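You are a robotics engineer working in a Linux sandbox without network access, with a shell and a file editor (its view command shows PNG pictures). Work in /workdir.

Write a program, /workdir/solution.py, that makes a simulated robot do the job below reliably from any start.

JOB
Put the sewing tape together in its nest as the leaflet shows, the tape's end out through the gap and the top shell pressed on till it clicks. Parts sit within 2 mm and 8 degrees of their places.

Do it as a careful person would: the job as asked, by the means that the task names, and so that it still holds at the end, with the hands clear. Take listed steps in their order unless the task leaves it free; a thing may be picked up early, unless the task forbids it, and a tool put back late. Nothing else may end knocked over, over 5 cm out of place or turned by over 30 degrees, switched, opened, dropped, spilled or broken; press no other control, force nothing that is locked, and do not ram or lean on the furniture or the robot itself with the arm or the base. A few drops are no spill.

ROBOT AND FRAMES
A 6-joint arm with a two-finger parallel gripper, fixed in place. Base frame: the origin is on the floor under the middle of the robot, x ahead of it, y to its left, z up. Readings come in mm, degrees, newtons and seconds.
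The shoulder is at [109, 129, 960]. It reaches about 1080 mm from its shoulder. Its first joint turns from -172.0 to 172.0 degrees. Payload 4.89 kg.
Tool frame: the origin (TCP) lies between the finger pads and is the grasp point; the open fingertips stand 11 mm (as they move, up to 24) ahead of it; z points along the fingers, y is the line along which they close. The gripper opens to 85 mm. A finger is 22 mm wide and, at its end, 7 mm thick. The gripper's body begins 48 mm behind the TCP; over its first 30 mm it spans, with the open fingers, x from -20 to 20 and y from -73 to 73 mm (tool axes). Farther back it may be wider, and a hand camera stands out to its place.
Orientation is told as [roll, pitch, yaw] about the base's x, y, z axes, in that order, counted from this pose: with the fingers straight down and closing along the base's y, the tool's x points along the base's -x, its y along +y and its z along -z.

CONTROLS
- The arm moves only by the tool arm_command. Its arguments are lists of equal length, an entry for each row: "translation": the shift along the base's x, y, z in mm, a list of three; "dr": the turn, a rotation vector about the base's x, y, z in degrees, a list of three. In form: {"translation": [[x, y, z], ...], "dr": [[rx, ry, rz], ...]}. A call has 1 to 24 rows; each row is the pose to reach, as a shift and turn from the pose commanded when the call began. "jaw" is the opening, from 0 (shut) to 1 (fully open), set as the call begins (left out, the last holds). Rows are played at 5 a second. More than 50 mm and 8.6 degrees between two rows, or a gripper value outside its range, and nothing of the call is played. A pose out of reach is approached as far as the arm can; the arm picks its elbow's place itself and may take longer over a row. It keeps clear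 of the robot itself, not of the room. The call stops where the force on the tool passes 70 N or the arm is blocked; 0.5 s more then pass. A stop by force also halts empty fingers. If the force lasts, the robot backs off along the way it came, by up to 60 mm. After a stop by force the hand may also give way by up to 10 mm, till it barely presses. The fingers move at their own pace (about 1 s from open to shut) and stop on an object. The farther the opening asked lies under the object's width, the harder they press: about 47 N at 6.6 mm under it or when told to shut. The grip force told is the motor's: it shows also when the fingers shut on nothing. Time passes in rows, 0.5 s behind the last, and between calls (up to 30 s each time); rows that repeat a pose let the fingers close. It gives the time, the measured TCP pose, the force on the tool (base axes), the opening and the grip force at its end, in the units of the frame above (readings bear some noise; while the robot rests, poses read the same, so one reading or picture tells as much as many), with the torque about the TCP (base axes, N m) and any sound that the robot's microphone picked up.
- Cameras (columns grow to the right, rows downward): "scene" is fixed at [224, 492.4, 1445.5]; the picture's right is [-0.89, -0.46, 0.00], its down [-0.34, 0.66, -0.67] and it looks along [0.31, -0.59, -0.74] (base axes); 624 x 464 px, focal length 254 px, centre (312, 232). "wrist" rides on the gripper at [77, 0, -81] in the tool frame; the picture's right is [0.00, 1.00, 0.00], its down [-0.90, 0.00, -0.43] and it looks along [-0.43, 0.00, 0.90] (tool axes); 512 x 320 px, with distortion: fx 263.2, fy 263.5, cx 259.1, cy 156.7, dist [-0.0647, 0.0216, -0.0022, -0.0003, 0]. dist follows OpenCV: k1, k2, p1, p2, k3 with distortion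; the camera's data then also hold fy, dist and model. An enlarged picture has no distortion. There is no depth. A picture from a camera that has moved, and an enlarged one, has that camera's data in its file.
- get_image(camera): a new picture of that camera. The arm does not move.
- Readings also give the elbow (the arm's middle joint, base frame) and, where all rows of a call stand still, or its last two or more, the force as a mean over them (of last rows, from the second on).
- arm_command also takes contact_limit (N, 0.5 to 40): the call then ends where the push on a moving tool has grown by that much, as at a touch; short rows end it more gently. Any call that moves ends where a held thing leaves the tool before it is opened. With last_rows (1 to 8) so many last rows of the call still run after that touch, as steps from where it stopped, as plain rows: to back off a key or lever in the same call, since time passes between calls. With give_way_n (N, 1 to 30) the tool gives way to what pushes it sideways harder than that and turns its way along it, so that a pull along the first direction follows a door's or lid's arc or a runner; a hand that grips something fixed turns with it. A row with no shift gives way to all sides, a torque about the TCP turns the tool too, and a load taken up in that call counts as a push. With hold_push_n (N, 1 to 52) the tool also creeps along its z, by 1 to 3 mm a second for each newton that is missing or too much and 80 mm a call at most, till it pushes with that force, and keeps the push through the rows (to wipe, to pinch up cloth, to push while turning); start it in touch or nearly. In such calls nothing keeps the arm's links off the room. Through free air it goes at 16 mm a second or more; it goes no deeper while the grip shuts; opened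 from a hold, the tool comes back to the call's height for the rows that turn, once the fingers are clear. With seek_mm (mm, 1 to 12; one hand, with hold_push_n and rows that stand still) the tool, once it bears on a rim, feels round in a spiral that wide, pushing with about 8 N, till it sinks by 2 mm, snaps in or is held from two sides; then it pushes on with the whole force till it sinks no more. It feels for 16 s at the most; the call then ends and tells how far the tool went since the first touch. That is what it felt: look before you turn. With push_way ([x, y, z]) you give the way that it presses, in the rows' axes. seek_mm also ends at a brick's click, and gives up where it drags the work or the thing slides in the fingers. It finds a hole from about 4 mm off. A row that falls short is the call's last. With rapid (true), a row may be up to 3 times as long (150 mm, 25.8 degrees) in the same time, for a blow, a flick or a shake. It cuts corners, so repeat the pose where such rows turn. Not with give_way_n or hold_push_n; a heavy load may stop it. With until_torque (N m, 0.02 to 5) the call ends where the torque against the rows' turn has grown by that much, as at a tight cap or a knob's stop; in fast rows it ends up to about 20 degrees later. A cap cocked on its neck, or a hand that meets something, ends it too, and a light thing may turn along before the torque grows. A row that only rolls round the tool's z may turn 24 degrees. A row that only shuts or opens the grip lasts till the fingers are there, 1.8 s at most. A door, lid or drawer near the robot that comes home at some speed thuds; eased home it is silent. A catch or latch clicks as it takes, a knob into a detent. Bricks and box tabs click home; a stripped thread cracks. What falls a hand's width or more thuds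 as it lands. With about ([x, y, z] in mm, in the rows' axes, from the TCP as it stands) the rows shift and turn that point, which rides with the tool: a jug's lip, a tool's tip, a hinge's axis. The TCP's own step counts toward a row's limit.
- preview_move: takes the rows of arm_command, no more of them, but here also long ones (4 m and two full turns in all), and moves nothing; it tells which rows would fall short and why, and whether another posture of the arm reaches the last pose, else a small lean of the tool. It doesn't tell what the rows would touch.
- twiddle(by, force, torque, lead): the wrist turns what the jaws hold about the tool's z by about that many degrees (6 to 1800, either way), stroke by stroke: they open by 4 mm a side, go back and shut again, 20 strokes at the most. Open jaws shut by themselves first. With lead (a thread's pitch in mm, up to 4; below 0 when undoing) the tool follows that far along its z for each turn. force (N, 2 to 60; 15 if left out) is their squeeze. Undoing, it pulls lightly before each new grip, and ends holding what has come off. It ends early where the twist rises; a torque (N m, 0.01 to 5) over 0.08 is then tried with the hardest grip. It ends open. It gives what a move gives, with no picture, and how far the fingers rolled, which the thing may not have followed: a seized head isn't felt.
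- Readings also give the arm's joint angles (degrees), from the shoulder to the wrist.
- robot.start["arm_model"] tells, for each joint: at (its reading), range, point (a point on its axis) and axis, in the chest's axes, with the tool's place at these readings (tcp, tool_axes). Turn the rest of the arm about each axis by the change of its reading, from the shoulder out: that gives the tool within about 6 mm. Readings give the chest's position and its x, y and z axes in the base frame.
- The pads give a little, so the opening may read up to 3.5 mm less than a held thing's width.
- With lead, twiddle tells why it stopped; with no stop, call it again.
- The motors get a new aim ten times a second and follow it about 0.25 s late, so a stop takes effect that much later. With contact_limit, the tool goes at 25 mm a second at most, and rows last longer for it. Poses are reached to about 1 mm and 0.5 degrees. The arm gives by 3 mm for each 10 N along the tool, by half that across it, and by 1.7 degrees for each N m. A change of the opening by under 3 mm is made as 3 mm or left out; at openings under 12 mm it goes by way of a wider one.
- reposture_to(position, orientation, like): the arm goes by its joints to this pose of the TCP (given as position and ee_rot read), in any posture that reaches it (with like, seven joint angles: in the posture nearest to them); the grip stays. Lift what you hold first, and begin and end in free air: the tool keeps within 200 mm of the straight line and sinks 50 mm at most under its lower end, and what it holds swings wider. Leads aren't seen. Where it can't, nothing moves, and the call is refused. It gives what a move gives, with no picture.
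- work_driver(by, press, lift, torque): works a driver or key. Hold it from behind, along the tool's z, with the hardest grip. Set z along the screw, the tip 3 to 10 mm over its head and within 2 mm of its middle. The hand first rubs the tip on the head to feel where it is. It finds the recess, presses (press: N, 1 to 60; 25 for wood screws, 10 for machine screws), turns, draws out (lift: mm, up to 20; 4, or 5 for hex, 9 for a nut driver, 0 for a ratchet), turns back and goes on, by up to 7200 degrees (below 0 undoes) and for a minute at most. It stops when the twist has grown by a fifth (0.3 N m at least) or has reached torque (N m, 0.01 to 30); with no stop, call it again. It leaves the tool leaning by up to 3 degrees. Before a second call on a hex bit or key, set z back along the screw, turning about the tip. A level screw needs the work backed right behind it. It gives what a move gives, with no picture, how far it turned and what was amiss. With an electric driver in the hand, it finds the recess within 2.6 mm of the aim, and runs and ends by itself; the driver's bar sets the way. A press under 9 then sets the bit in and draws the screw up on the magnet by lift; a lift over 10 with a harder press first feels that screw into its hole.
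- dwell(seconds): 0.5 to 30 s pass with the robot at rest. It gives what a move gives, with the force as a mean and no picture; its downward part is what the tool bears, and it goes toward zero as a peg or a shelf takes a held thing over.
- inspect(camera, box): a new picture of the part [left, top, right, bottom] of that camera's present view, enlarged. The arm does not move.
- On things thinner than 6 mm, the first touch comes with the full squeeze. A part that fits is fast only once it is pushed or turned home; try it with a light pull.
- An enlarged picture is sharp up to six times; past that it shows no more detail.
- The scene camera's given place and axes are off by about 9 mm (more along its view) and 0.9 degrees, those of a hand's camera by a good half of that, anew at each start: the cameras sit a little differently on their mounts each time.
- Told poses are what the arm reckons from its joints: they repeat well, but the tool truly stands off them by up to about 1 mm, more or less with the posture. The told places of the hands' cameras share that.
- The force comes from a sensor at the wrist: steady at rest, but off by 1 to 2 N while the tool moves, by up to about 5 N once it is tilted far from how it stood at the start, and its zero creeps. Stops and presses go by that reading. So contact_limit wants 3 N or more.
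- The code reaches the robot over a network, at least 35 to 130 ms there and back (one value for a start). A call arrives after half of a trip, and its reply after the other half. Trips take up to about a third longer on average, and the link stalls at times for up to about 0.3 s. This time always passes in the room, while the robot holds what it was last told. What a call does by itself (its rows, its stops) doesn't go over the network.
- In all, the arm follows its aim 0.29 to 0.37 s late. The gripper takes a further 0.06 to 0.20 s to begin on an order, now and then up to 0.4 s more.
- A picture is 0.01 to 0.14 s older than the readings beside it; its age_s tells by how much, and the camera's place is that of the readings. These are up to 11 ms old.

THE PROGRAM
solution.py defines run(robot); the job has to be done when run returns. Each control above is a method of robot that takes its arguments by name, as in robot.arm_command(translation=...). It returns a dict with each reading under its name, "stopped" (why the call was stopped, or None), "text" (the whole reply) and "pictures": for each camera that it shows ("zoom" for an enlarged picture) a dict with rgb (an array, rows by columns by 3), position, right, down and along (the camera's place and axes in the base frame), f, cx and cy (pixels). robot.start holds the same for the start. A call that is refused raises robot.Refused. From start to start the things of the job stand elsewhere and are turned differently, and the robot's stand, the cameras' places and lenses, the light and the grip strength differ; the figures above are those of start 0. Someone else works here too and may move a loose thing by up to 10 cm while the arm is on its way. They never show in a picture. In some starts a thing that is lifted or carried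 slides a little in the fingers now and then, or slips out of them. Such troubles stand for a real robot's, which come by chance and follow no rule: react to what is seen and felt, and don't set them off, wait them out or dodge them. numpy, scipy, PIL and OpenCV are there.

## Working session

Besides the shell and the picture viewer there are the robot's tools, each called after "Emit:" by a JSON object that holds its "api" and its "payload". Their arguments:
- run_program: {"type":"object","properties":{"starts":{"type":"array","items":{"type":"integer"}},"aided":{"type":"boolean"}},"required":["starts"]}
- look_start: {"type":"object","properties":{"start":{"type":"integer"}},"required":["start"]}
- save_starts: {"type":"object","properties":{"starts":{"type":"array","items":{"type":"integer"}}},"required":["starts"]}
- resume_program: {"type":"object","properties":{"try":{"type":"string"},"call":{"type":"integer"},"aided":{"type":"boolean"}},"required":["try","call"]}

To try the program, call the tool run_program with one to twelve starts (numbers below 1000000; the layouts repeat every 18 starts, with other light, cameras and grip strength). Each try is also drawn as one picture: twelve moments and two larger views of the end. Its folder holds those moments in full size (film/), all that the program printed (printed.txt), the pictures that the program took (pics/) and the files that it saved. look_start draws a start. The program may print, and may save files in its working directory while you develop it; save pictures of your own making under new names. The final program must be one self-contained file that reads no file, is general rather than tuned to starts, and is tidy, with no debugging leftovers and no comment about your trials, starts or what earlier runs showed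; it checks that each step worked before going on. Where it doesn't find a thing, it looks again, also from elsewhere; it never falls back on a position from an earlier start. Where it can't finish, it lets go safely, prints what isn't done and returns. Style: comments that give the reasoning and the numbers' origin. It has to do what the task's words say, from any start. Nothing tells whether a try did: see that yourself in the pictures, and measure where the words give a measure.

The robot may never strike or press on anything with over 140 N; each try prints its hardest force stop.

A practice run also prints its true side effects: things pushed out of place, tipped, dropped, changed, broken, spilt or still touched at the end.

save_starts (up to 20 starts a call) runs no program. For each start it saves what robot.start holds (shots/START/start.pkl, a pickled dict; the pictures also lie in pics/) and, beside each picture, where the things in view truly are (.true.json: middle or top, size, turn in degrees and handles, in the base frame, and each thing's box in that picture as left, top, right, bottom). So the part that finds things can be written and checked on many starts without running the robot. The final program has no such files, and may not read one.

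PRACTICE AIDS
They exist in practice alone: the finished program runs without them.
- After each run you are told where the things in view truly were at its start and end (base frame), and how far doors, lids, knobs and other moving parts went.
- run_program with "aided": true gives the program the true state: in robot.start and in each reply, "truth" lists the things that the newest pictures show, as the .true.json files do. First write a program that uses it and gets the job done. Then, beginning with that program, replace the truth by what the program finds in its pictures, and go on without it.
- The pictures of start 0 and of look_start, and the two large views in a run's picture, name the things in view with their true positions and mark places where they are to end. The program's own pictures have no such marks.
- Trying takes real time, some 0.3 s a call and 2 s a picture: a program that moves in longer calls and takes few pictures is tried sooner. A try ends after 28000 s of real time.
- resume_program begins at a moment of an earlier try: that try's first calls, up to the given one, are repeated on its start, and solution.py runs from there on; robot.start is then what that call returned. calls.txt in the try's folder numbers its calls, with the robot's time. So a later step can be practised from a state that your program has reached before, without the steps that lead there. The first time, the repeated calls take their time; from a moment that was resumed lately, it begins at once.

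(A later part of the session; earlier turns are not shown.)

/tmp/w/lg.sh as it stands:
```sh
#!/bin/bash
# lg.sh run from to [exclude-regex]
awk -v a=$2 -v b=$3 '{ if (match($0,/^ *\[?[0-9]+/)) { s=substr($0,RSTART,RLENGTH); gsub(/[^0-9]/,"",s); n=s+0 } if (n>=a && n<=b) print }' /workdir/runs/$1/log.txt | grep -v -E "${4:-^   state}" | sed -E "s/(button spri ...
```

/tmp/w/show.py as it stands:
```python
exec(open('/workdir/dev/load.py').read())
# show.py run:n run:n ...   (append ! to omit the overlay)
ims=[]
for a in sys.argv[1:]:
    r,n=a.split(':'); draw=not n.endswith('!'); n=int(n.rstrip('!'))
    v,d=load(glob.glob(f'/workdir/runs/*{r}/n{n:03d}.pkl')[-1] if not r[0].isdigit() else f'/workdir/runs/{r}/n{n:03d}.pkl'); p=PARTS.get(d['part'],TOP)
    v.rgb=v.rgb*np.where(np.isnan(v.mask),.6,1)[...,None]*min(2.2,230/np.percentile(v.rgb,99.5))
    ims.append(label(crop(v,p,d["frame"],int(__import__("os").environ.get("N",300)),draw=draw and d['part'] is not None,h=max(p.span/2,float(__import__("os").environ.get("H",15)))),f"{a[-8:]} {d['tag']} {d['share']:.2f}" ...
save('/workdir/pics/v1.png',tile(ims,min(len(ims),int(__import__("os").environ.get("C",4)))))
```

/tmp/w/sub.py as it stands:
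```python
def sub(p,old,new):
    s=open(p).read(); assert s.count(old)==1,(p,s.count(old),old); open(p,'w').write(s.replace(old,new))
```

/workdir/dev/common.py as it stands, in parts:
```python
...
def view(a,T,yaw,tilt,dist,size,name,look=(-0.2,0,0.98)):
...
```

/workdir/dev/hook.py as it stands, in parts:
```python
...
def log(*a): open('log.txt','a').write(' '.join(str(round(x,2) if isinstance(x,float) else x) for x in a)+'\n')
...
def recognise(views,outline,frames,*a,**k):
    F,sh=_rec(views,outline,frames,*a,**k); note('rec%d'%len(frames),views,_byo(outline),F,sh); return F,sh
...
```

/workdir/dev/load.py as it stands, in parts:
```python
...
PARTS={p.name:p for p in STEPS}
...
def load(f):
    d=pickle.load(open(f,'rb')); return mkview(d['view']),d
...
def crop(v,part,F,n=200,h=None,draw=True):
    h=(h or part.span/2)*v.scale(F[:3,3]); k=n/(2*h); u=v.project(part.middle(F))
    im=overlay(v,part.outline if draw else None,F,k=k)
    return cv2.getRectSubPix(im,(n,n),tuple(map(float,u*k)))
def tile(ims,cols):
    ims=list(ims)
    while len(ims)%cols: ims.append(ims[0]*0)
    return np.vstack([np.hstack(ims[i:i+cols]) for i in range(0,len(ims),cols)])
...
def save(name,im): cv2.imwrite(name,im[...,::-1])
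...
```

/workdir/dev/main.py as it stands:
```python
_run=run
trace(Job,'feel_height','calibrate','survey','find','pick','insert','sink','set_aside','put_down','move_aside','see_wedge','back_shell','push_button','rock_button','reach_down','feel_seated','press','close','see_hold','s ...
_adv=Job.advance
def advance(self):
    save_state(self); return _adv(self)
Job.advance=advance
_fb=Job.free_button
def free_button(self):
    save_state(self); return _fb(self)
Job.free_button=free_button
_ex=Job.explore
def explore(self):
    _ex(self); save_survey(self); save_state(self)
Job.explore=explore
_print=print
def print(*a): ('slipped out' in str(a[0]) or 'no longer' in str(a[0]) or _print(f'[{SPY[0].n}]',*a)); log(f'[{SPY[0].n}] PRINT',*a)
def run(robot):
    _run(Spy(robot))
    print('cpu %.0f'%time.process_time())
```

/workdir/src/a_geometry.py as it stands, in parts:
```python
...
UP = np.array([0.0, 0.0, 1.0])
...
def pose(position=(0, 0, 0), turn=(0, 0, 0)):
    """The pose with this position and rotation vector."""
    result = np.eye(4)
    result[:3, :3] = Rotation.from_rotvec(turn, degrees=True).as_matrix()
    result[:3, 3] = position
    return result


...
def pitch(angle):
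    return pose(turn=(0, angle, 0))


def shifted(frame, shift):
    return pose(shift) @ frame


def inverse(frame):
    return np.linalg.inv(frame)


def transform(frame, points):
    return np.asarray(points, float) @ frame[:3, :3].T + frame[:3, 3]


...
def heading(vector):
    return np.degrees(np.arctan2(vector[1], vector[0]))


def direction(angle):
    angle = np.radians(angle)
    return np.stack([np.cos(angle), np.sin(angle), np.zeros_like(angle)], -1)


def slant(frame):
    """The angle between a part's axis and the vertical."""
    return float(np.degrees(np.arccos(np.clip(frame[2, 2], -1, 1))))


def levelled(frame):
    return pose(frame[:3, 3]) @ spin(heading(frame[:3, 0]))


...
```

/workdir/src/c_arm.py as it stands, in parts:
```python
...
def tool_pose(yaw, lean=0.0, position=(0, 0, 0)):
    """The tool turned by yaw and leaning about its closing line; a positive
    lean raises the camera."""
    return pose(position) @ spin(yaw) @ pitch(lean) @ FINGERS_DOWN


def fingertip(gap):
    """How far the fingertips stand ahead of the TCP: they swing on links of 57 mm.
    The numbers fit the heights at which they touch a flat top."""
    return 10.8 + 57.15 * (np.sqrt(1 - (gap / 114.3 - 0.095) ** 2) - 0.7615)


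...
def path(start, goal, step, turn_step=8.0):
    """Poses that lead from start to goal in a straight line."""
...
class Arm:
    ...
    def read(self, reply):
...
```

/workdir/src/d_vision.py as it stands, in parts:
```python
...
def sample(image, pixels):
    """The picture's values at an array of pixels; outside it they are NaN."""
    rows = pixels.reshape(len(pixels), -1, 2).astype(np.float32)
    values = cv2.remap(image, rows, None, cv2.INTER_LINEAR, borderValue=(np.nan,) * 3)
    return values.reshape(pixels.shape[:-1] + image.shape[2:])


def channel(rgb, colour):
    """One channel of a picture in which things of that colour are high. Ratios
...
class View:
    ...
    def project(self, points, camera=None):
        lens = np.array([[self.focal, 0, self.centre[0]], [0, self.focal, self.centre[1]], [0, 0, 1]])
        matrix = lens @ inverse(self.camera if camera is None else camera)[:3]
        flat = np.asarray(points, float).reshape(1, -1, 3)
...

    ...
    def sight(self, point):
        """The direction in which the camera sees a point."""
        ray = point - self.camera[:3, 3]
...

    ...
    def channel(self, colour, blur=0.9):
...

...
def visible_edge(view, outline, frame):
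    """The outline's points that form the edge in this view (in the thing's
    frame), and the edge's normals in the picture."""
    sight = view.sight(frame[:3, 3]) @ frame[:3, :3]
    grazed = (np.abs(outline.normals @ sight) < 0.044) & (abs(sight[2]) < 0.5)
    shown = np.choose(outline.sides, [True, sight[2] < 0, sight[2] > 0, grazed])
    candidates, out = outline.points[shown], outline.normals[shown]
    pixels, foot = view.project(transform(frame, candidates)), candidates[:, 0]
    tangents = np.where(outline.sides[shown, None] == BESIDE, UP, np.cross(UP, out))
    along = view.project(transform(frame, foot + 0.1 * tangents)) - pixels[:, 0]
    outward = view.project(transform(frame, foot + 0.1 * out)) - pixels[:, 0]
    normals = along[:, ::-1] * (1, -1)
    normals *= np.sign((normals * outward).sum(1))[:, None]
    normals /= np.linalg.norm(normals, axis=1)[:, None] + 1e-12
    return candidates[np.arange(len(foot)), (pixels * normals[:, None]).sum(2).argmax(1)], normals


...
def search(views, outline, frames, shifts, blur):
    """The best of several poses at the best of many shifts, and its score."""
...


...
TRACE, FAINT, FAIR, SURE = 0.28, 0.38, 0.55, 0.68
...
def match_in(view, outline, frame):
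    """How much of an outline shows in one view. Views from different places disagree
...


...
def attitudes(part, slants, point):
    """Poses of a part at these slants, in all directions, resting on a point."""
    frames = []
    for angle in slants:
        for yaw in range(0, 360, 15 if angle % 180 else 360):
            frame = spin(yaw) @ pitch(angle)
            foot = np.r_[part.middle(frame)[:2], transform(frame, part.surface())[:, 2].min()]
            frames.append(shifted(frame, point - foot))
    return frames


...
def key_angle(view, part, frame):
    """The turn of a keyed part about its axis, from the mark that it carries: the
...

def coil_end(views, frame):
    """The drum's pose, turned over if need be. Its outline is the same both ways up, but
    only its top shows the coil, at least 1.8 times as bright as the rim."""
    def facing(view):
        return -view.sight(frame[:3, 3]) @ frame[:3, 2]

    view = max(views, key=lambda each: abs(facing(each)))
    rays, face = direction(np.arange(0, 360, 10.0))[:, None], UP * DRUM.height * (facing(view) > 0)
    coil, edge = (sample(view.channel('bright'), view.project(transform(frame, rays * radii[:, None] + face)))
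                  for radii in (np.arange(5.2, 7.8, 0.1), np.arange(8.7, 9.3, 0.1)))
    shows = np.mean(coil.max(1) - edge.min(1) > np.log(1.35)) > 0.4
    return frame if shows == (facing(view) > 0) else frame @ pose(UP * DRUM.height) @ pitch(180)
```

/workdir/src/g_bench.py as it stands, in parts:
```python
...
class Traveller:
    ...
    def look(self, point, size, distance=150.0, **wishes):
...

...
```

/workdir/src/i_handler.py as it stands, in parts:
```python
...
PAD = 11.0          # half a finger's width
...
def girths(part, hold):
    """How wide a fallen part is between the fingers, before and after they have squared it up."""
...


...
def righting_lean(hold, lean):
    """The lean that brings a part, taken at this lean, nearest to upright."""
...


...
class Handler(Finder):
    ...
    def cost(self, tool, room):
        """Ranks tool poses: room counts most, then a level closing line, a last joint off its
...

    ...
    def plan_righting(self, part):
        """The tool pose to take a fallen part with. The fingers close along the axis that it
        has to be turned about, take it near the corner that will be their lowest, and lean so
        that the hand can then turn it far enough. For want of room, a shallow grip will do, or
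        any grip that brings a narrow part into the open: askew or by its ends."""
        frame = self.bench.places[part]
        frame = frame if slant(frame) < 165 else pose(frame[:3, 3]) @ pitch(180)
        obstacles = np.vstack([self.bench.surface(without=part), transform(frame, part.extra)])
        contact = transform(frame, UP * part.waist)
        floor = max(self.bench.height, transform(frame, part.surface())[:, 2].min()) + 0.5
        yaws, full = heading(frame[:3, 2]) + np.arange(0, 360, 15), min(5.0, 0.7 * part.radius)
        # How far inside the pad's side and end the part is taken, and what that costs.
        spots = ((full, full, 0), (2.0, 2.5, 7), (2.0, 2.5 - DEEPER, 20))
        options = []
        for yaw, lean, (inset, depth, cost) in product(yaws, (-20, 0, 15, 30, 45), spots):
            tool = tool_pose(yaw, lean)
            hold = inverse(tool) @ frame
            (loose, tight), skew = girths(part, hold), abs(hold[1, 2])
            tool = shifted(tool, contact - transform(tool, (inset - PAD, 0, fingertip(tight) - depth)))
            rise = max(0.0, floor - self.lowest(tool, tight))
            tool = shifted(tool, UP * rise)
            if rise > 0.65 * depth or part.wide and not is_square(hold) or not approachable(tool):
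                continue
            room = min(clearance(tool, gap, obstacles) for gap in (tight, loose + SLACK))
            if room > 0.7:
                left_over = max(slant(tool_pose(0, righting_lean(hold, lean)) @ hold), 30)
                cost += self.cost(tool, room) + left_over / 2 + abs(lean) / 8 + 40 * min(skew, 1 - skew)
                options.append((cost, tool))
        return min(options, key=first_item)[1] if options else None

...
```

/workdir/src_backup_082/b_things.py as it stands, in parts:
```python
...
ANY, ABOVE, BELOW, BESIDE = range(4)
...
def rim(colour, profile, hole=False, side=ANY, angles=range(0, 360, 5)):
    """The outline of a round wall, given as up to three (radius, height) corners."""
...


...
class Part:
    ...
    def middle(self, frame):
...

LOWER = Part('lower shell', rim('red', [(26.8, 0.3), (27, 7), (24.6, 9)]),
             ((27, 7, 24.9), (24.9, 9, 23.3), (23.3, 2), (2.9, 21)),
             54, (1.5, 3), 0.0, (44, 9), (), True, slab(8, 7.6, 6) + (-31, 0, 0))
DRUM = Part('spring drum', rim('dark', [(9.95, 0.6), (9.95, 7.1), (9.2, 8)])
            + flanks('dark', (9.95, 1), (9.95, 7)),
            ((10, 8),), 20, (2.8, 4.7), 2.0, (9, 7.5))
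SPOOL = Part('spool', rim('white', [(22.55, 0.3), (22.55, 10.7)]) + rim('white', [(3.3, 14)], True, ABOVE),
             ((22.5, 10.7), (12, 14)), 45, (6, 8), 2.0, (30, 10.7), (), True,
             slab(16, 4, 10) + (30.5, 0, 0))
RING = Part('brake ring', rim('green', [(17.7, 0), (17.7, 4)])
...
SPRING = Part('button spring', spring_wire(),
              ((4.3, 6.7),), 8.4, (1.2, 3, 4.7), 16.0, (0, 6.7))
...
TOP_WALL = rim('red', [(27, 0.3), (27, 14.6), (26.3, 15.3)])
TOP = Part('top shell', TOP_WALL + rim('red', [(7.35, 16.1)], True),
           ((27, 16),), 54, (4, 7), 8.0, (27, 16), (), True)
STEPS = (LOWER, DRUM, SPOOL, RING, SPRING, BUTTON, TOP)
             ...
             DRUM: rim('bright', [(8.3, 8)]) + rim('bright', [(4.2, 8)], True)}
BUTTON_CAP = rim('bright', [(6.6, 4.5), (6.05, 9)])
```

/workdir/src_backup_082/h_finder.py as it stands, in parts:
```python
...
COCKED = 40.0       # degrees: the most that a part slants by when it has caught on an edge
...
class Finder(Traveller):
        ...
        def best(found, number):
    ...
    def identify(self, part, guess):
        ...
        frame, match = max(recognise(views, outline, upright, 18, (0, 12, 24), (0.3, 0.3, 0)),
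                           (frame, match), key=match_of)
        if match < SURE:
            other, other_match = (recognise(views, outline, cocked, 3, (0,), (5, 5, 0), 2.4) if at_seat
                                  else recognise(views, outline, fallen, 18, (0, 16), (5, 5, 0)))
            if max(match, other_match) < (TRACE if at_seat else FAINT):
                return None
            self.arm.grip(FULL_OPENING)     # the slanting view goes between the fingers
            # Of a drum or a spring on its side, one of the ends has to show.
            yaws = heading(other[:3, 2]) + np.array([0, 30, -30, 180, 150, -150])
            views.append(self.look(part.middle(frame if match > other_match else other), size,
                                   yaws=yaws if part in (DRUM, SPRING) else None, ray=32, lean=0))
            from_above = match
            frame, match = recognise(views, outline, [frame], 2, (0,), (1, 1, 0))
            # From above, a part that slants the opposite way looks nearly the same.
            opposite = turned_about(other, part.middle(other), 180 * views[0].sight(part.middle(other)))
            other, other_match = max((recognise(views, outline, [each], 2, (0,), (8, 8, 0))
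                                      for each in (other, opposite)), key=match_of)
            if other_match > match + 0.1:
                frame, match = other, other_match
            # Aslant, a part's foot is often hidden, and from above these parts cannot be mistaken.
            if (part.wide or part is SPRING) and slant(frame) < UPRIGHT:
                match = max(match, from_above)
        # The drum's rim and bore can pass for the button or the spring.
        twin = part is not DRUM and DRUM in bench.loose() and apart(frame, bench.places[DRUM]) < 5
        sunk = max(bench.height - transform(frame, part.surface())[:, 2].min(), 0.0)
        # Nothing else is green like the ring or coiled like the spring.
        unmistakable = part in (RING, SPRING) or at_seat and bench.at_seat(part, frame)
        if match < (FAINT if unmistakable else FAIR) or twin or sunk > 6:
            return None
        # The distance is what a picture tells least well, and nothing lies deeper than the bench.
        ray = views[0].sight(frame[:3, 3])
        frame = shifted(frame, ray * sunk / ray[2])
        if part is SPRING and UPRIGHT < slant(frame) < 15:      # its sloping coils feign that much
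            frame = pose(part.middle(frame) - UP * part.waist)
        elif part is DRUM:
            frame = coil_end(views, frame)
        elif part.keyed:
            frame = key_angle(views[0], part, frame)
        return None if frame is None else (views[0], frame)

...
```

```bash
cd /workdir && /tmp/w/lg.sh 087_start145 96 250 | grep -B1 -E "tilt|touch" | grep -v "^--" | cut -c1-130 | paste - - | sed -E 's/rows=[0-9]+ +-> //; s/gap=[0-9.]+ //' | cut -c1-150
```

```text
97 [582.7, 232.0, 788.9] [0.0, 59.9, -75.1] F=[-1.5, -2.2, -3.3] g=22.8  	98 rows=17 {cl: 3.5} -> [582.6, 232.1, 771.1] [0.0, 59.8, -75.1] F=[-1.5, -2
99 [582.8, 231.9, 771.0] [-0.1, 60.1, -75.1] F=[-2.3, -2.3, 4.2] g=22.4  	tilt ([580.0, 245.0, 758.0], 80)
104 [584.5, 227.2, 769.4] [0.0, 60.2, -75.1] F=[-3.9, -0.5, 8.3] g=22.1  	tilt ([582.0, 240.0, 757.0], 90)
109 [586.0, 221.3, 768.8] [-0.1, 60.3, -75.1] F=[-3.4, -1.4, 7.3] g=23.1  	tilt ([583.0, 235.0, 758.0], 101)
114 [587.2, 216.1, 767.8] [0.0, 60.2, -75.1] F=[-3.6, -2.0, 6.0] g=22.8  	tilt ([585.0, 230.0, 757.0], 111)
119 [588.1, 211.2, 766.1] [0.3, 60.2, -74.9] F=[-1.9, -1.8, 5.6] g=22.8  	tilt ([586.0, 225.0, 756.0], 122)
124 [589.6, 205.7, 762.8] [0.0, 60.2, -75.1] F=[-2.5, -2.8, 2.9] g=22.5  	tilt ([587.0, 219.0, 754.0], 135)
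129 [590.3, 200.6, 758.1] [0.0, 60.2, -75.0] F=[-2.8, -1.8, 2.7] g=21.6  	tilt ([588.0, 214.0, 749.0], 150)
[150] > reach_down lower shell	151 rows=10 {cl: 3.5} -> [652.0, 52.8, 749.1] [0.0, -0.1, -45.1] F=[0.1, -0.4, 0.8] g=0.2 stop 10: touch 
156 [677.1, 37.0, 786.5] [0.1, 60.1, -90.0] F=[-1.2, -3.3, -1.9] g=18.7  	157 rows=17 {cl: 3.5} -> [677.2, 36.8, 772.3] [0.1, 60.0, -90.0] F=[-1.2, -3
158 [677.2, 36.9, 772.2] [0.4, 60.1, -89.8] F=[-2.5, -2.8, 3.8] g=19.0  	tilt ([680.0, 42.0, 760.0], 59)
163 [676.8, 33.5, 771.7] [0.9, 60.5, -89.2] F=[-1.5, 0.9, 7.0] g=19.6  	tilt ([680.0, 38.0, 760.0], 60)
168 [676.6, 28.1, 770.9] [0.8, 60.5, -89.3] F=[-1.4, 1.2, 6.8] g=19.6  	tilt ([680.0, 33.0, 759.0], 60)
173 [676.8, 23.6, 770.9] [0.7, 60.5, -89.4] F=[-1.9, 1.6, 7.4] g=19.5  	tilt ([680.0, 29.0, 759.0], 62)
178 [677.1, 16.2, 771.3] [0.9, 60.4, -89.3] F=[-1.6, -0.4, 6.7] g=19.9  	tilt ([680.0, 22.0, 759.0], 72)
183 [677.1, 12.3, 770.5] [0.6, 60.5, -89.5] F=[-3.3, -1.1, 6.7] g=20.2  	tilt ([680.0, 19.0, 759.0], 78)
188 [677.0, 6.1, 769.2] [0.4, 60.4, -89.6] F=[-3.6, -2.1, 6.8] g=20.0  	tilt ([680.0, 13.0, 757.0], 88)
[209] > reach_down spool	210 rows=13 {cl: 3.5} -> [536.1, 181.8, 750.8] [0.0, -0.1, -134.7] F=[-0.5, -0.1, 1.3] g=0.0 stop 13: touch 
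215 [584.6, 34.6, 783.9] [0.3, 60.1, -89.6] F=[-1.1, -3.4, -2.6] g=22.9  	216 rows=17 {cl: 3.5} -> [585.2, 34.9, 768.1] [0.2, 60.0, -89.6] F=[-1.4, -3
217 [585.4, 34.6, 767.3] [0.0, 60.1, -89.9] F=[-0.6, -2.9, 1.8] g=23.0  	tilt ([580.0, 42.0, 751.0], 60)
222 [585.9, 29.3, 763.7] [-0.2, 60.2, -90.2] F=[0.1, -1.3, 5.6] g=21.6  	tilt ([580.0, 37.0, 749.0], 59)
227 [585.6, 24.5, 763.2] [-0.4, 60.2, -90.4] F=[-0.6, -1.2, 6.2] g=21.2  	tilt ([580.0, 33.0, 749.0], 59)
232 [585.2, 19.5, 763.2] [-0.6, 60.2, -90.4] F=[-1.3, -1.3, 6.1] g=21.6  	tilt ([580.0, 27.0, 749.0], 59)
237 [585.4, 14.2, 763.3] [-0.5, 60.4, -90.5] F=[-0.7, 0.4, 10.6] g=21.5  	tilt ([580.0, 22.0, 749.0], 59)
242 [585.7, 8.4, 763.1] [-0.4, 60.3, -90.4] F=[-0.7, -0.9, 6.1] g=21.6  	tilt ([580.0, 16.0, 749.0], 59)
```

```bash
cd /workdir && cat > /tmp/w/e4.py <<'EOF'
exec(open('/tmp/w/sub.py').read())
H='/workdir/src/i_handler.py'
sub(H,'''product(yaws, (-20, 0, 15, 30, 45), spots):
            tool = tool_pose(yaw, lean)
            hold = inverse(tool) @ frame
            (loose, tight), skew = girths(part, hold), abs(hold[1, 2])
            tool = shifted(tool, contact - transform(tool, (inset - PAD, 0, fingertip(tight) - depth)))
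''','''product(yaws, (-35, -20, 0, 15, 30, 45), spots):
            tool = tool_pose(yaw, lean)
            hold = inverse(tool) @ frame
            (loose, tight), skew = girths(part, hold), abs(hold[1, 2])
            side = 1 if part.wide and lean < 0 else -1      # a wide part stands out beyond both corners
            spot = (side * (PAD - inset), 0, fingertip(tight) - depth)
            tool = shifted(tool, contact - transform(tool, spot))
''')
sub(H,'''                left_over = max(slant(tool_pose(0, righting_lean(hold, lean)) @ hold), 30)
                cost += self.cost(tool, room) + left_over / 2 + abs(lean) / 8 + 40 * min(skew, 1 - skew)
                options.append((cost, tool))
''','''                turned = tool_pose(0, righting_lean(hold, lean)) @ hold
                # It is to come down on its rim, not on its eyelet or the tape's end.
                cost += max(slant(turned), 30) / 2 + 12 * (part.extra @ turned[2, :3] < -12).any()
                cost += self.cost(tool, room) + abs(lean) / 8 + 40 * min(skew, 1 - skew)
                options.append((cost, tool))
''')
EOF
python3 /tmp/w/e4.py; ./build.sh dev/hook.py dev/main.py dev/t_over.py
```

```text
(no output)
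```

Emit:
{"api": "resume_program", "payload": {"try": "086_start145", "call": 85, "aided": true}}

```text
start 145: the program ran to its end; ended at 388 s after 173 calls; force stops 0; side effects: none; picture: runs/088_start145/film.png
truly, at the start (base frame, mm): lower tape shell middle [660.0, 48.0, 740.0], turned -105.0 degrees; spring drum middle [610.0, 148.0, 734.0], turned 63.0 degrees; tape spool middle [525.0, 179.0, 737.0], turned -96.0 degrees; brake ring middle [897.0, 128.0, 751.0], turned 34.0 degrees; rewind button middle [515.0, 108.0, 735.0], turned 54.0 degrees; top tape shell middle [611.0, 285.0, 738.0], turned -80.0 degrees
truly, at the end (base frame, mm): lower tape shell middle [677.0, -1.0, 739.0], turned -42.0 degrees; spring drum middle [610.0, 148.0, 734.0], turned 63.0 degrees; tape spool middle [554.0, 44.0, 748.0], turned -9.0 degrees; brake ring middle [897.0, 128.0, 751.0], turned 34.0 degrees; rewind button middle [515.0, 108.0, 735.0], turned 54.0 degrees; top tape shell middle [596.0, 258.0, 738.0], turned -75.0 degrees; small parts board middle [892.0, 91.0, 741.0], turned 34.0 degrees; sewing tape leaflet middle [767.0, 440.0, 863.0], turned 1.0 degrees
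[96] top shell pick True 54.1 ([611.0, 285.0, 753.0], 0)
[136] top shell [596.0, 258.0, 738.0] 180
[155] lower shell pick True 53.6 ([660.0, 48.0, 756.0], 0)
[196] lower shell [677.0, -1.0, 739.0] 151
[215] spool pick True 44.8 ([525.0, 179.0, 752.0], 0)
[250] spool [554.0, 44.0, 748.0] 90
```

```bash
cd /workdir && /tmp/w/lg.sh 088_start145 150 250 | grep -B1 -E "tilt|touch" | grep -v "^--" | cut -c1-130 | paste - - | sed -E 's/rows=[0-9]+ +-> //; s/gap=[0-9.]+ //' | cut -c1-150; ns=$(grep " over " runs/088_start145/log.txt | sed -E 's/.*#([0-9]+).*/088_start145:\1!/'); C=6 H=45 N=330 python3 /tmp/w/show.py $ns
```

```text
[150] > reach_down lower shell	151 rows=11 {cl: 3.5} -> [657.9, 46.4, 751.8] [0.2, -35.1, 135.0] F=[-1.5, -0.4, -1.9] g=0.1 stop 11: touch 
157 [677.2, 29.6, 780.7] [0.2, 59.8, -89.8] F=[-1.4, -3.3, -2.3] g=18.6  	158 rows=17 {cl: 3.5} -> [676.8, 29.8, 758.9] [0.1, 59.8, -89.8] F=[-1.0, -3
159 [676.9, 29.7, 758.8] [0.2, 60.1, -89.7] F=[-1.9, -2.7, 4.1] g=18.7  	tilt ([676.0, 42.0, 760.0], 95)
164 [677.8, 23.6, 757.3] [0.5, 60.1, -89.6] F=[-0.4, -4.0, 5.2] g=17.8  	tilt ([677.0, 36.0, 758.0], 107)
169 [677.9, 17.1, 753.7] [0.5, 60.0, -89.6] F=[-1.1, -5.5, 4.0] g=17.3  	tilt ([677.0, 29.0, 754.0], 122)
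174 [678.1, 12.9, 749.6] [0.0, 60.1, -90.0] F=[0.7, -4.3, 6.4] g=17.6  	tilt ([677.0, 25.0, 749.0], 135)
179 [678.2, 10.1, 749.6] [-0.1, 60.3, -90.3] F=[-1.0, 1.5, 7.9] g=17.0  	tilt ([677.0, 22.0, 749.0], 135)
184 [677.8, 5.5, 749.7] [-0.1, 60.3, -90.2] F=[-1.2, 3.0, 8.0] g=17.6  	tilt ([677.0, 18.0, 749.0], 135)
189 [678.4, -0.7, 749.9] [-0.1, 60.2, -90.2] F=[-1.2, 1.1, 7.7] g=17.4  	tilt ([677.0, 12.0, 749.0], 135)
[210] > reach_down spool	211 rows=13 {cl: 3.5} -> [528.0, 180.8, 753.9] [0.1, -35.1, -45.0] F=[2.1, 0.4, 1.9] g=0.0 stop 12: touch 
218 [602.7, 44.8, 755.9] [0.4, 59.8, -89.8] F=[-1.0, -3.3, -0.7] g=21.4  	tilt ([599.0, 62.0, 759.0], 95)
223 [603.8, 39.4, 755.8] [0.3, 60.3, -90.0] F=[-2.5, -0.3, 9.6] g=21.9  	tilt ([600.0, 56.0, 759.0], 95)
228 [604.0, 34.7, 755.8] [0.4, 60.2, -89.9] F=[-1.9, -0.9, 6.1] g=21.6  	tilt ([600.0, 51.0, 759.0], 95)
233 [603.3, 29.5, 755.9] [0.3, 60.4, -90.0] F=[-0.9, 0.0, 9.6] g=21.5  	tilt ([600.0, 46.0, 759.0], 96)
238 [603.5, 24.5, 755.7] [0.5, 60.4, -89.9] F=[0.2, -0.4, 9.0] g=21.6  	tilt ([600.0, 41.0, 759.0], 96)
243 [604.2, 18.5, 755.7] [0.4, 60.2, -89.9] F=[-1.8, -1.3, 5.4] g=21.4  	tilt ([601.0, 35.0, 759.0], 96)
```

View /workdir/pics/v1.png

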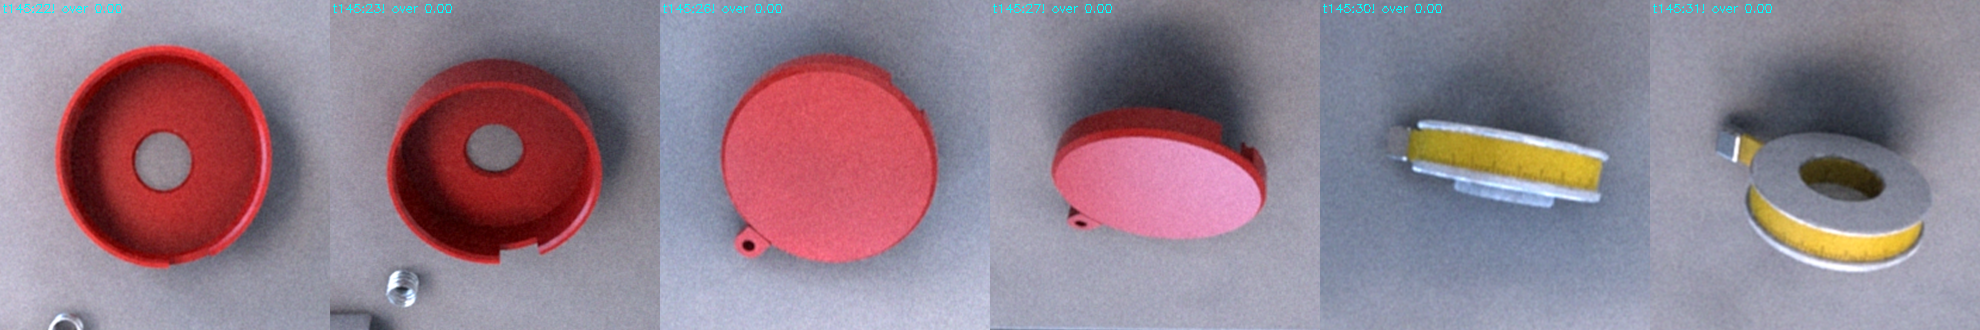

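```bash
cd /workdir && cat > /tmp/w/face.py <<'EOF'
exec(open('/workdir/dev/load.py').read())
import re,os
from multiprocessing import Pool
M={LOWER:((23.5,26),(20,23)),SPOOL:((14,17),(5,9.5)),TOP:((25.2,26),(21,24.5))}
def stat(v,part,frame):
    fac=-v.sight(frame[:3,3])@frame[:3,2]
    rays,face=direction(np.arange(0,360,10.))[:,None],UP*2*part.waist*(fac>0)
    a,b=(sample(v.channel('bright'),v.project(transform(frame,rays*np.arange(*r,.1)[:,None]+face))) for r in M[part])
    d=a.max(1)-b.min(1)
    return np.exp(np.nanmedian(d)),np.isfinite(d).mean()
def job(d):
    out=[]
    if not os.path.exists(d+'/log.txt'): return out
    for l in open(d+'/log.txt'):
        m=re.search(r'#(\d+) rec\d+ (lower shell|spool|top shell) .*match (\S+) .*, (\d+)\)',l)
        if m and float(m.group(3))>0.6:
            v,dd=load(f'{d}/n{int(m.group(1)):03d}.pkl'); p=PARTS[m.group(2)]
            if np.hypot(*(np.array(dd['truth']['centre'][:2])-dd['frame'][:2,3]))>14: continue
            out.append((p.name,int(m.group(4))>90,*stat(v,p,dd['frame']),d[-12:]+':'+m.group(1),float(m.group(3)),int(m.group(4))))
    return out
R=sum(Pool(4).map(job,sorted(glob.glob('/workdir/runs/0[4-8]*'))),[])
for p in M:
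  for fl in (False,True):
    r=sorted([x for x in R if x[0]==p.name and x[1]==fl],key=lambda x:x[2])
    if r: print(p.name,fl,len(r),np.percentile([x[2] for x in r],[0,1,10,50,90,99,100]),[(round(x[2],2),round(x[3],1),x[4],x[6]) for x in r[:3]+r[-3:]])
import json
for n,p in ((22,TOP),(23,TOP),(26,LOWER),(27,LOWER)):
    v,dd=load(f'/workdir/runs/088_start145/n{n:03d}.pkl'); pt=dd['frame'][:3,3]
    for sl in ((0,),(12,25),(90,152,166,180)):
        F,m=recognise([v],p.outline,attitudes(p,sl,pt),18,(0,16),(5,5,0) if len(sl)>1 else (.3,.3,0)); print(n,sl,F[:3,3],round(slant(F)),round(m,2),stat(v,p,F))
for n,p in ((30,SPOOL),(31,SPOOL)):
    v,dd=load(f'/workdir/runs/088_start145/n{n:03d}.pkl'); pt=dd['frame'][:3,3]
    F,m=recognise([v],p.outline,attitudes(p,(12,25,90,152,166,180),pt),18,(0,16),(5,5,0)); print(n,F[:3,3],round(slant(F)),round(m,2),stat(v,p,F))
EOF
python3 /tmp/w/face.py 2>&1 | sed 's/np.float[0-9]*//g'
```

```text
multiprocessing.pool.RemoteTraceback: 
"""
Traceback (most recent call last):
  File "/tmp/w/face.py", line 17, in job
    v,dd=load(f'{d}/n{int(m.group(1)):03d}.pkl'); p=PARTS[m.group(2)]
         ~~~~^^^^^^^^^^^^^^^^^^^^^^^^^^^^^^^^^^^
  File "<string>", line 14, in load
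FileNotFoundError: [Errno 2] No such file or directory: '/workdir/runs/069_start130/n1013.pkl'
"""

The above exception was the direct cause of the following exception:

Traceback (most recent call last):
  File "/tmp/w/face.py", line 21, in <module>
    R=sum(Pool(4).map(job,sorted(glob.glob('/workdir/runs/0[4-8]*'))),[])
          ~~~~~~~~~~~^^^^^^^^^^^^^^^^^^^^^^^^^^^^^^^^^^^^^^^^^^^^^^^^
FileNotFoundError: [Errno 2] No such file or directory: '/workdir/runs/069_start130/n1013.pkl'
```

```bash
cd /workdir && sed -i "s/if m and float(m.group(3))>0.6:/if m and float(m.group(3))>0.6 and os.path.exists(f'{d}\/n{int(m.group(1)):03d}.pkl'):/" /tmp/w/face.py && python3 /tmp/w/face.py 2>&1 | sed 's/np.float[0-9]*//g'
```

```text
lower shell False 598 [1.32 1.42 1.5  1.63 1.74 1.86 2.18] [((1.32), (1.0), '086_start140:33', 14), ((1.32), (1.0), '086_start140:42', 14), ((1.38), (1.0), '082_start125:439', 12), ((1.88), (1.0), '/057_start46:15', 0), ((2.15), (1.0), '/057_start46:45', 0), ((2.18), (1.0), '/057_start46:44', 0)]
spool False 675 [0.95 0.96 0.98 0.99 1.1  1.14 1.47] [((0.95), (1.0), '/044_start12:38', 0), ((0.95), (1.0), '086_start139:126', 0), ((0.95), (1.0), '/044_start12:37', 0), ((1.42), (1.0), '068_start104:56', 13), ((1.43), (1.0), '068_start104:55', 13), ((1.47), (1.0), '068_start104:50', 13)]
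spool True 204 [1.85 2.03 2.08 2.15 2.7  2.81 2.82] [((1.85), (1.0), '086_start140:113', 156), ((2.03), (1.0), '082_start125:450', 180), ((2.03), (1.0), '082_start125:451', 180), ((2.81), (1.0), '086_start140:277', 180), ((2.82), (1.0), '086_start140:278', 180), ((2.82), (1.0), '086_start140:237', 180)]
top shell False 1035 [0.98 0.99 0.99 1.   1.04 1.09 1.2 ] [((0.98), (1.0), '069_start115:5', 0), ((0.98), (1.0), '086_start150:160', 26), ((0.98), (1.0), '068_start107:5', 0), ((1.17), (1.0), '/052_start13:125', 0), ((1.17), (1.0), '/057_start22:210', 0), ((1.2), (1.0), '/052_start13:126', 0)]
22 (0,) [595.04 257.49 732.1 ] 0 0.5 ((1.8864648), (1.0))
22 (12, 25) [593.92 258.13 731.63] 7 0.67 ((1.9157859), (1.0))
22 (90, 152, 166, 180) [595.04 257.46 746.47] 180 0.79 ((1.8529211), (1.0))
23 (0,) [585.91 257.7  730.46] 0 0.18 ((1.1927538), (1.0))
23 (12, 25) [592.02 257.75 727.88] 12 0.24 ((1.2677764), (1.0))
23 (90, 152, 166, 180) [595.32 257.72 746.16] 179 0.65 ((2.131435), (1.0))
26 (0,) [677.75  -2.31 741.91] 0 0.42 ((1.01085), (1.0))
26 (12, 25) [678.42   0.37 741.33] 29 0.83 ((1.0309778), (1.0))
26 (90, 152, 166, 180) [678.98   2.79 748.62] 146 0.53 ((1.0211533), (1.0))
27 (0,) [673.25 -18.98 722.74] 0 0.08 ((1.0218977), (1.0))
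27 (12, 25) [678.47  -0.29 741.69] 30 0.82 ((1.0074661), (1.0))
27 (90, 152, 166, 180) [677.42  -4.05 748.77] 151 0.64 ((1.0085723), (1.0))
30 [559.29  37.38 755.15] 86 0.51 ((1.0421265), (1.0))
31 [560.8   58.22 758.96] 23 0.35 ((1.8449335), (1.0))
```

```bash
cd /workdir && cat > /tmp/w/face2.py <<'EOF'
exec(open('/workdir/dev/load.py').read())
ims=[]
for ns,p,F0 in (((22,23),TOP,None),((26,27),LOWER,None),((30,31),SPOOL,None)):
    vs=[load(f'/workdir/runs/088_start145/n{n:03d}.pkl') for n in ns]; pt=vs[0][1]['frame'][:3,3]; vs=[v for v,_ in vs]
    F,m=recognise(vs[:1],p.outline,attitudes(p,(12,25,90,152,166,180),pt),18,(0,16),(5,5,0))
    if p is LOWER: F=F@pose(UP*2*p.waist)@pitch(180)
    F,m=recognise(vs,p.outline,[F],2,(0,),(8,8,0)); print(p.name,F[:3,3],slant(F),m,[match_in(v,p.outline,F) for v in vs])
    ims+=[crop(v,p,F,520,h=36) for v in vs]
v,d=load('/workdir/runs/068_start104/n056.pkl'); ims+=[crop(v,SPOOL,d['frame'],520,h=36)]
save('/workdir/pics/v1.png',tile(ims,4))
EOF
python3 /tmp/w/face2.py
```

```text
top shell [595.04 257.45 746.59] 179.2120054919497 0.6597222222222222 [0.7986111111111112, 0.6597222222222222]
lower shell [677.92  -1.65 741.11] 34.09676224855515 0.09722222222222222 [0.6388888888888888, 0.09722222222222222]
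spool [558.69  38.04 747.97] 83.61216537865874 0.3194444444444444 [0.4652777777777778, 0.3194444444444444]
```

View /workdir/pics/v1.png

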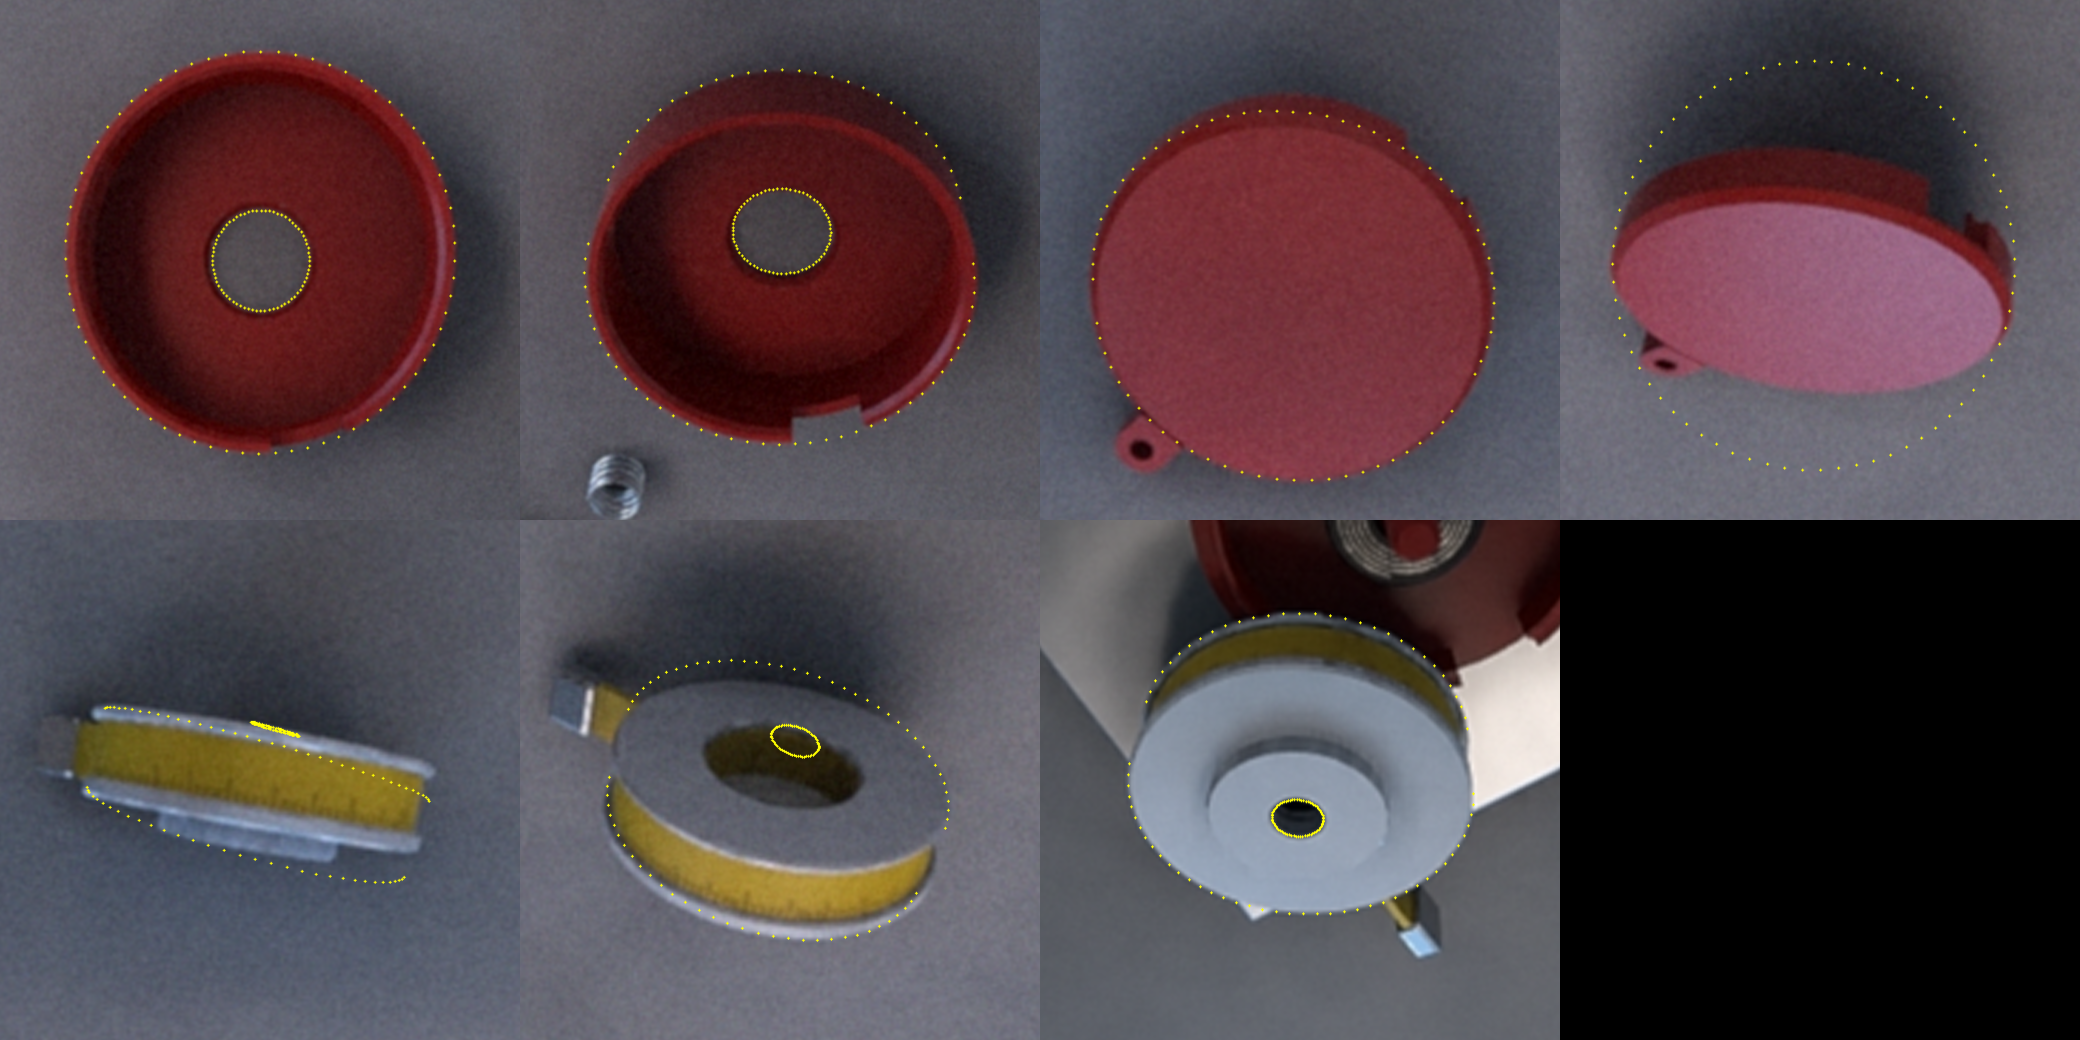

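```bash
cd /workdir && cat > /tmp/w/e5.py <<'EOF'
exec(open('/tmp/w/sub.py').read())
T='/workdir/src/b_things.py'
sub(T,'''LOWER = Part('lower shell',''','''OVERTURNED = (90, 152, 166, 180)    # a wide part on its rim, or upside down and maybe propped up
LOWER = Part('lower shell',''')
sub(T,"(44, 9), (), True","(44, 9), OVERTURNED, True")
sub(T,'''SPOOL = Part('spool', rim('white', [(22.55, 0.3), (22.55, 10.7)]) + rim('white', [(3.3, 14)], True, ABOVE),
             ((22.5, 10.7), (12, 14)), 45, (6, 8), 2.0, (30, 10.7), (), True,''','''SPOOL = Part('spool', rim('white', [(22.55, 0.3), (22.55, 10.7)])
             + rim('white', [(3.3, 14)], True, ABOVE) + rim('white', [(10.3, 0)], True, BELOW),
             ((22.5, 10.7), (12, 14)), 45, (6, 8), 2.0, (30, 10.7), OVERTURNED, True,''')
sub(T,'''TOP = Part('top shell', TOP_WALL + rim('red', [(7.35, 16.1)], True),
           ((27, 16),), 54, (4, 7), 8.0, (27, 16), (), True)''','''TOP_HOLE = rim('red', [(7.35, 16.1)], True)
TOP = Part('top shell', TOP_WALL + TOP_HOLE,
           ((27, 16),), 54, (4, 7), 8.0, (27, 16), OVERTURNED, True)''')
sub(T,'''BUTTON_CAP = rim('bright', [(6.6, 4.5), (6.05, 9)])
''','''BUTTON_CAP = rim('bright', [(6.6, 4.5), (6.05, 9)])

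# These parts have much the same outline both ways up, but one face shows a light ring beside a dark one:
# whence it shows, the radii of both rings, and a ratio of brightness midway between the two faces'.
FACES = {LOWER: (ABOVE, (23.5, 26), (20, 23), 1.16),      # its wall, and the shade inside
         DRUM: (ABOVE, (5.2, 7.8), (8.7, 9.3), 1.35),     # its coil, and its rim
         SPOOL: (BELOW, (14, 17), (5, 9.5), 1.7),         # its flange, and the pocket for the drum
         TOP: (BELOW, (25.2, 26), (21, 24.5), 1.5)}       # its wall, and the shade inside
''')
V='/workdir/src/d_vision.py'
sub(V,"[True, sight[2] < 0, sight[2] > 0, grazed]","[True, sight[2] < -0.15, sight[2] > 0.15, grazed]")
sub(V,'''        for yaw in range(0, 360, 15 if angle % 180 else 360):
''','''        for yaw in range(0, 360, 5 if part.wide and angle == 90 else 15 if angle % 180 else 360):
''')
s=open(V).read(); i=s.index('def coil_end')
s=s[:i]+'''def facing_view(views, frame):
    """The view that shows one of a part's faces best."""
    return max(views, key=lambda view: abs(view.sight(frame[:3, 3]) @ frame[:3, 2]))


def other_way_up(view, part, frame):
    """Whether the view shows the other face of a part than this pose would."""
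    side, *rings, ratio = FACES[part]
    from_above = view.sight(frame[:3, 3]) @ frame[:3, 2] < 0
    rays, face = direction(np.arange(0, 360, 10.0))[:, None], frame @ pose(UP * 2 * part.waist * from_above)
    points = (transform(face, rays * np.arange(*radii, 0.1)[:, None]) for radii in rings)
    light, dark = (sample(view.channel('bright'), view.project(ring)) for ring in points)
    steps = light.max(1) - dark.min(1)
    shows = np.sum(steps > np.log(ratio)) > 0.45 * np.isfinite(steps).sum()
    return shows != (from_above == (side == ABOVE))
'''
open(V,'w').write(s)
F='/workdir/src/h_finder.py'
sub(F,'''            # Of a drum or a spring on its side, one of the ends has to show.
            yaws = heading(other[:3, 2]) + np.array([0, 30, -30, 180, 150, -150])
            views.append(self.look(part.middle(frame if match > other_match else other), size,
                                   yaws=yaws if part in (DRUM, SPRING) else None, ray=32, lean=0))
''','''            # Of a part on its side, one of the ends has to show.
            yaws = heading(other[:3, 2]) + np.array([0, 30, -30, 180, 150, -150])
            views.append(self.look(part.middle(frame if match > other_match else other), size,
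                                   yaws=yaws if abs(slant(other) - 90) < 15 else None, ray=32, lean=0))
''')
sub(F,'''        # The drum's rim and bore can pass for the button or the spring.
''','''        if part in FACES and other_way_up(facing_view(views, frame), part, frame):
            over = frame @ pose(UP * 2 * part.waist) @ pitch(180)
            frame, match = recognise(views, part.outline, [over], 2, (0,), (2, 2, 0))
        # The drum's rim and bore can pass for the button or the spring.
''')
sub(F,'''        elif part is DRUM:
            frame = coil_end(views, frame)
        elif part.keyed:
            frame = key_angle(views[0], part, frame)
''','''        elif part is TOP and slant(frame) > COCKED:     # only its hole then tells it from the lower shell
            frame = frame if match_in(facing_view(views, frame), TOP_HOLE, frame) > FAIR else None
        elif part.keyed:
            frame = key_angle(facing_view(views, frame), part, frame)
''')
H='/workdir/src/i_handler.py'
sub(H,"frame = frame if slant(frame) < 165 else pose(frame[:3, 3]) @ pitch(180)","frame = frame if slant(frame) < 165 else levelled(frame) @ pose(turn=(180, 0, 0))")
sub(H,'''        contact = transform(frame, UP * part.waist)
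''','''        # An overturned wide part is taken by the edge of its foot, on which it can swivel.
        contact = transform(frame, UP * (1.0 if part.wide and slant(frame) > 120 else part.waist))
''')
EOF
python3 /tmp/w/e5.py; cat /tmp/w/c3.py
```

```text
exec(open('/tmp/w/st.py').read())
def mk(x):
    v=View.__new__(View); v.__dict__.update(x); v.rgb=v.rgb.astype('f4'); v.mask=v.mask.astype('f4'); return v
def vs(run,n):
    d=pickle.load(open(f'/workdir/runs/{run}/n{n:03d}.pkl','rb')); return [mk(x) for x in d['views']+[d['view']]]
_r=recognise
def recognise(views,o,frames,*a):
    f,m=_r(views,o,frames,*a); print('     rec',len(views),len(frames),fs(f),'%.2f'%m); return f,m
def ident(j,part,guess,V):
    it=iter(V); j.look=lambda *a,**k: next(it); j.arm.grip=lambda g:None
    r=j.identify(part,guess); print('->',r and fs(r[1]))
if __name__=='__main__':
    j=offline('072_start134',295); V=vs('072_start134',91)
    ident(j,SPRING,j.seats(SPRING)[0],V)
    ident(j,SPRING,shifted(j.seats(SPRING)[0],UP*2.5),V)
```

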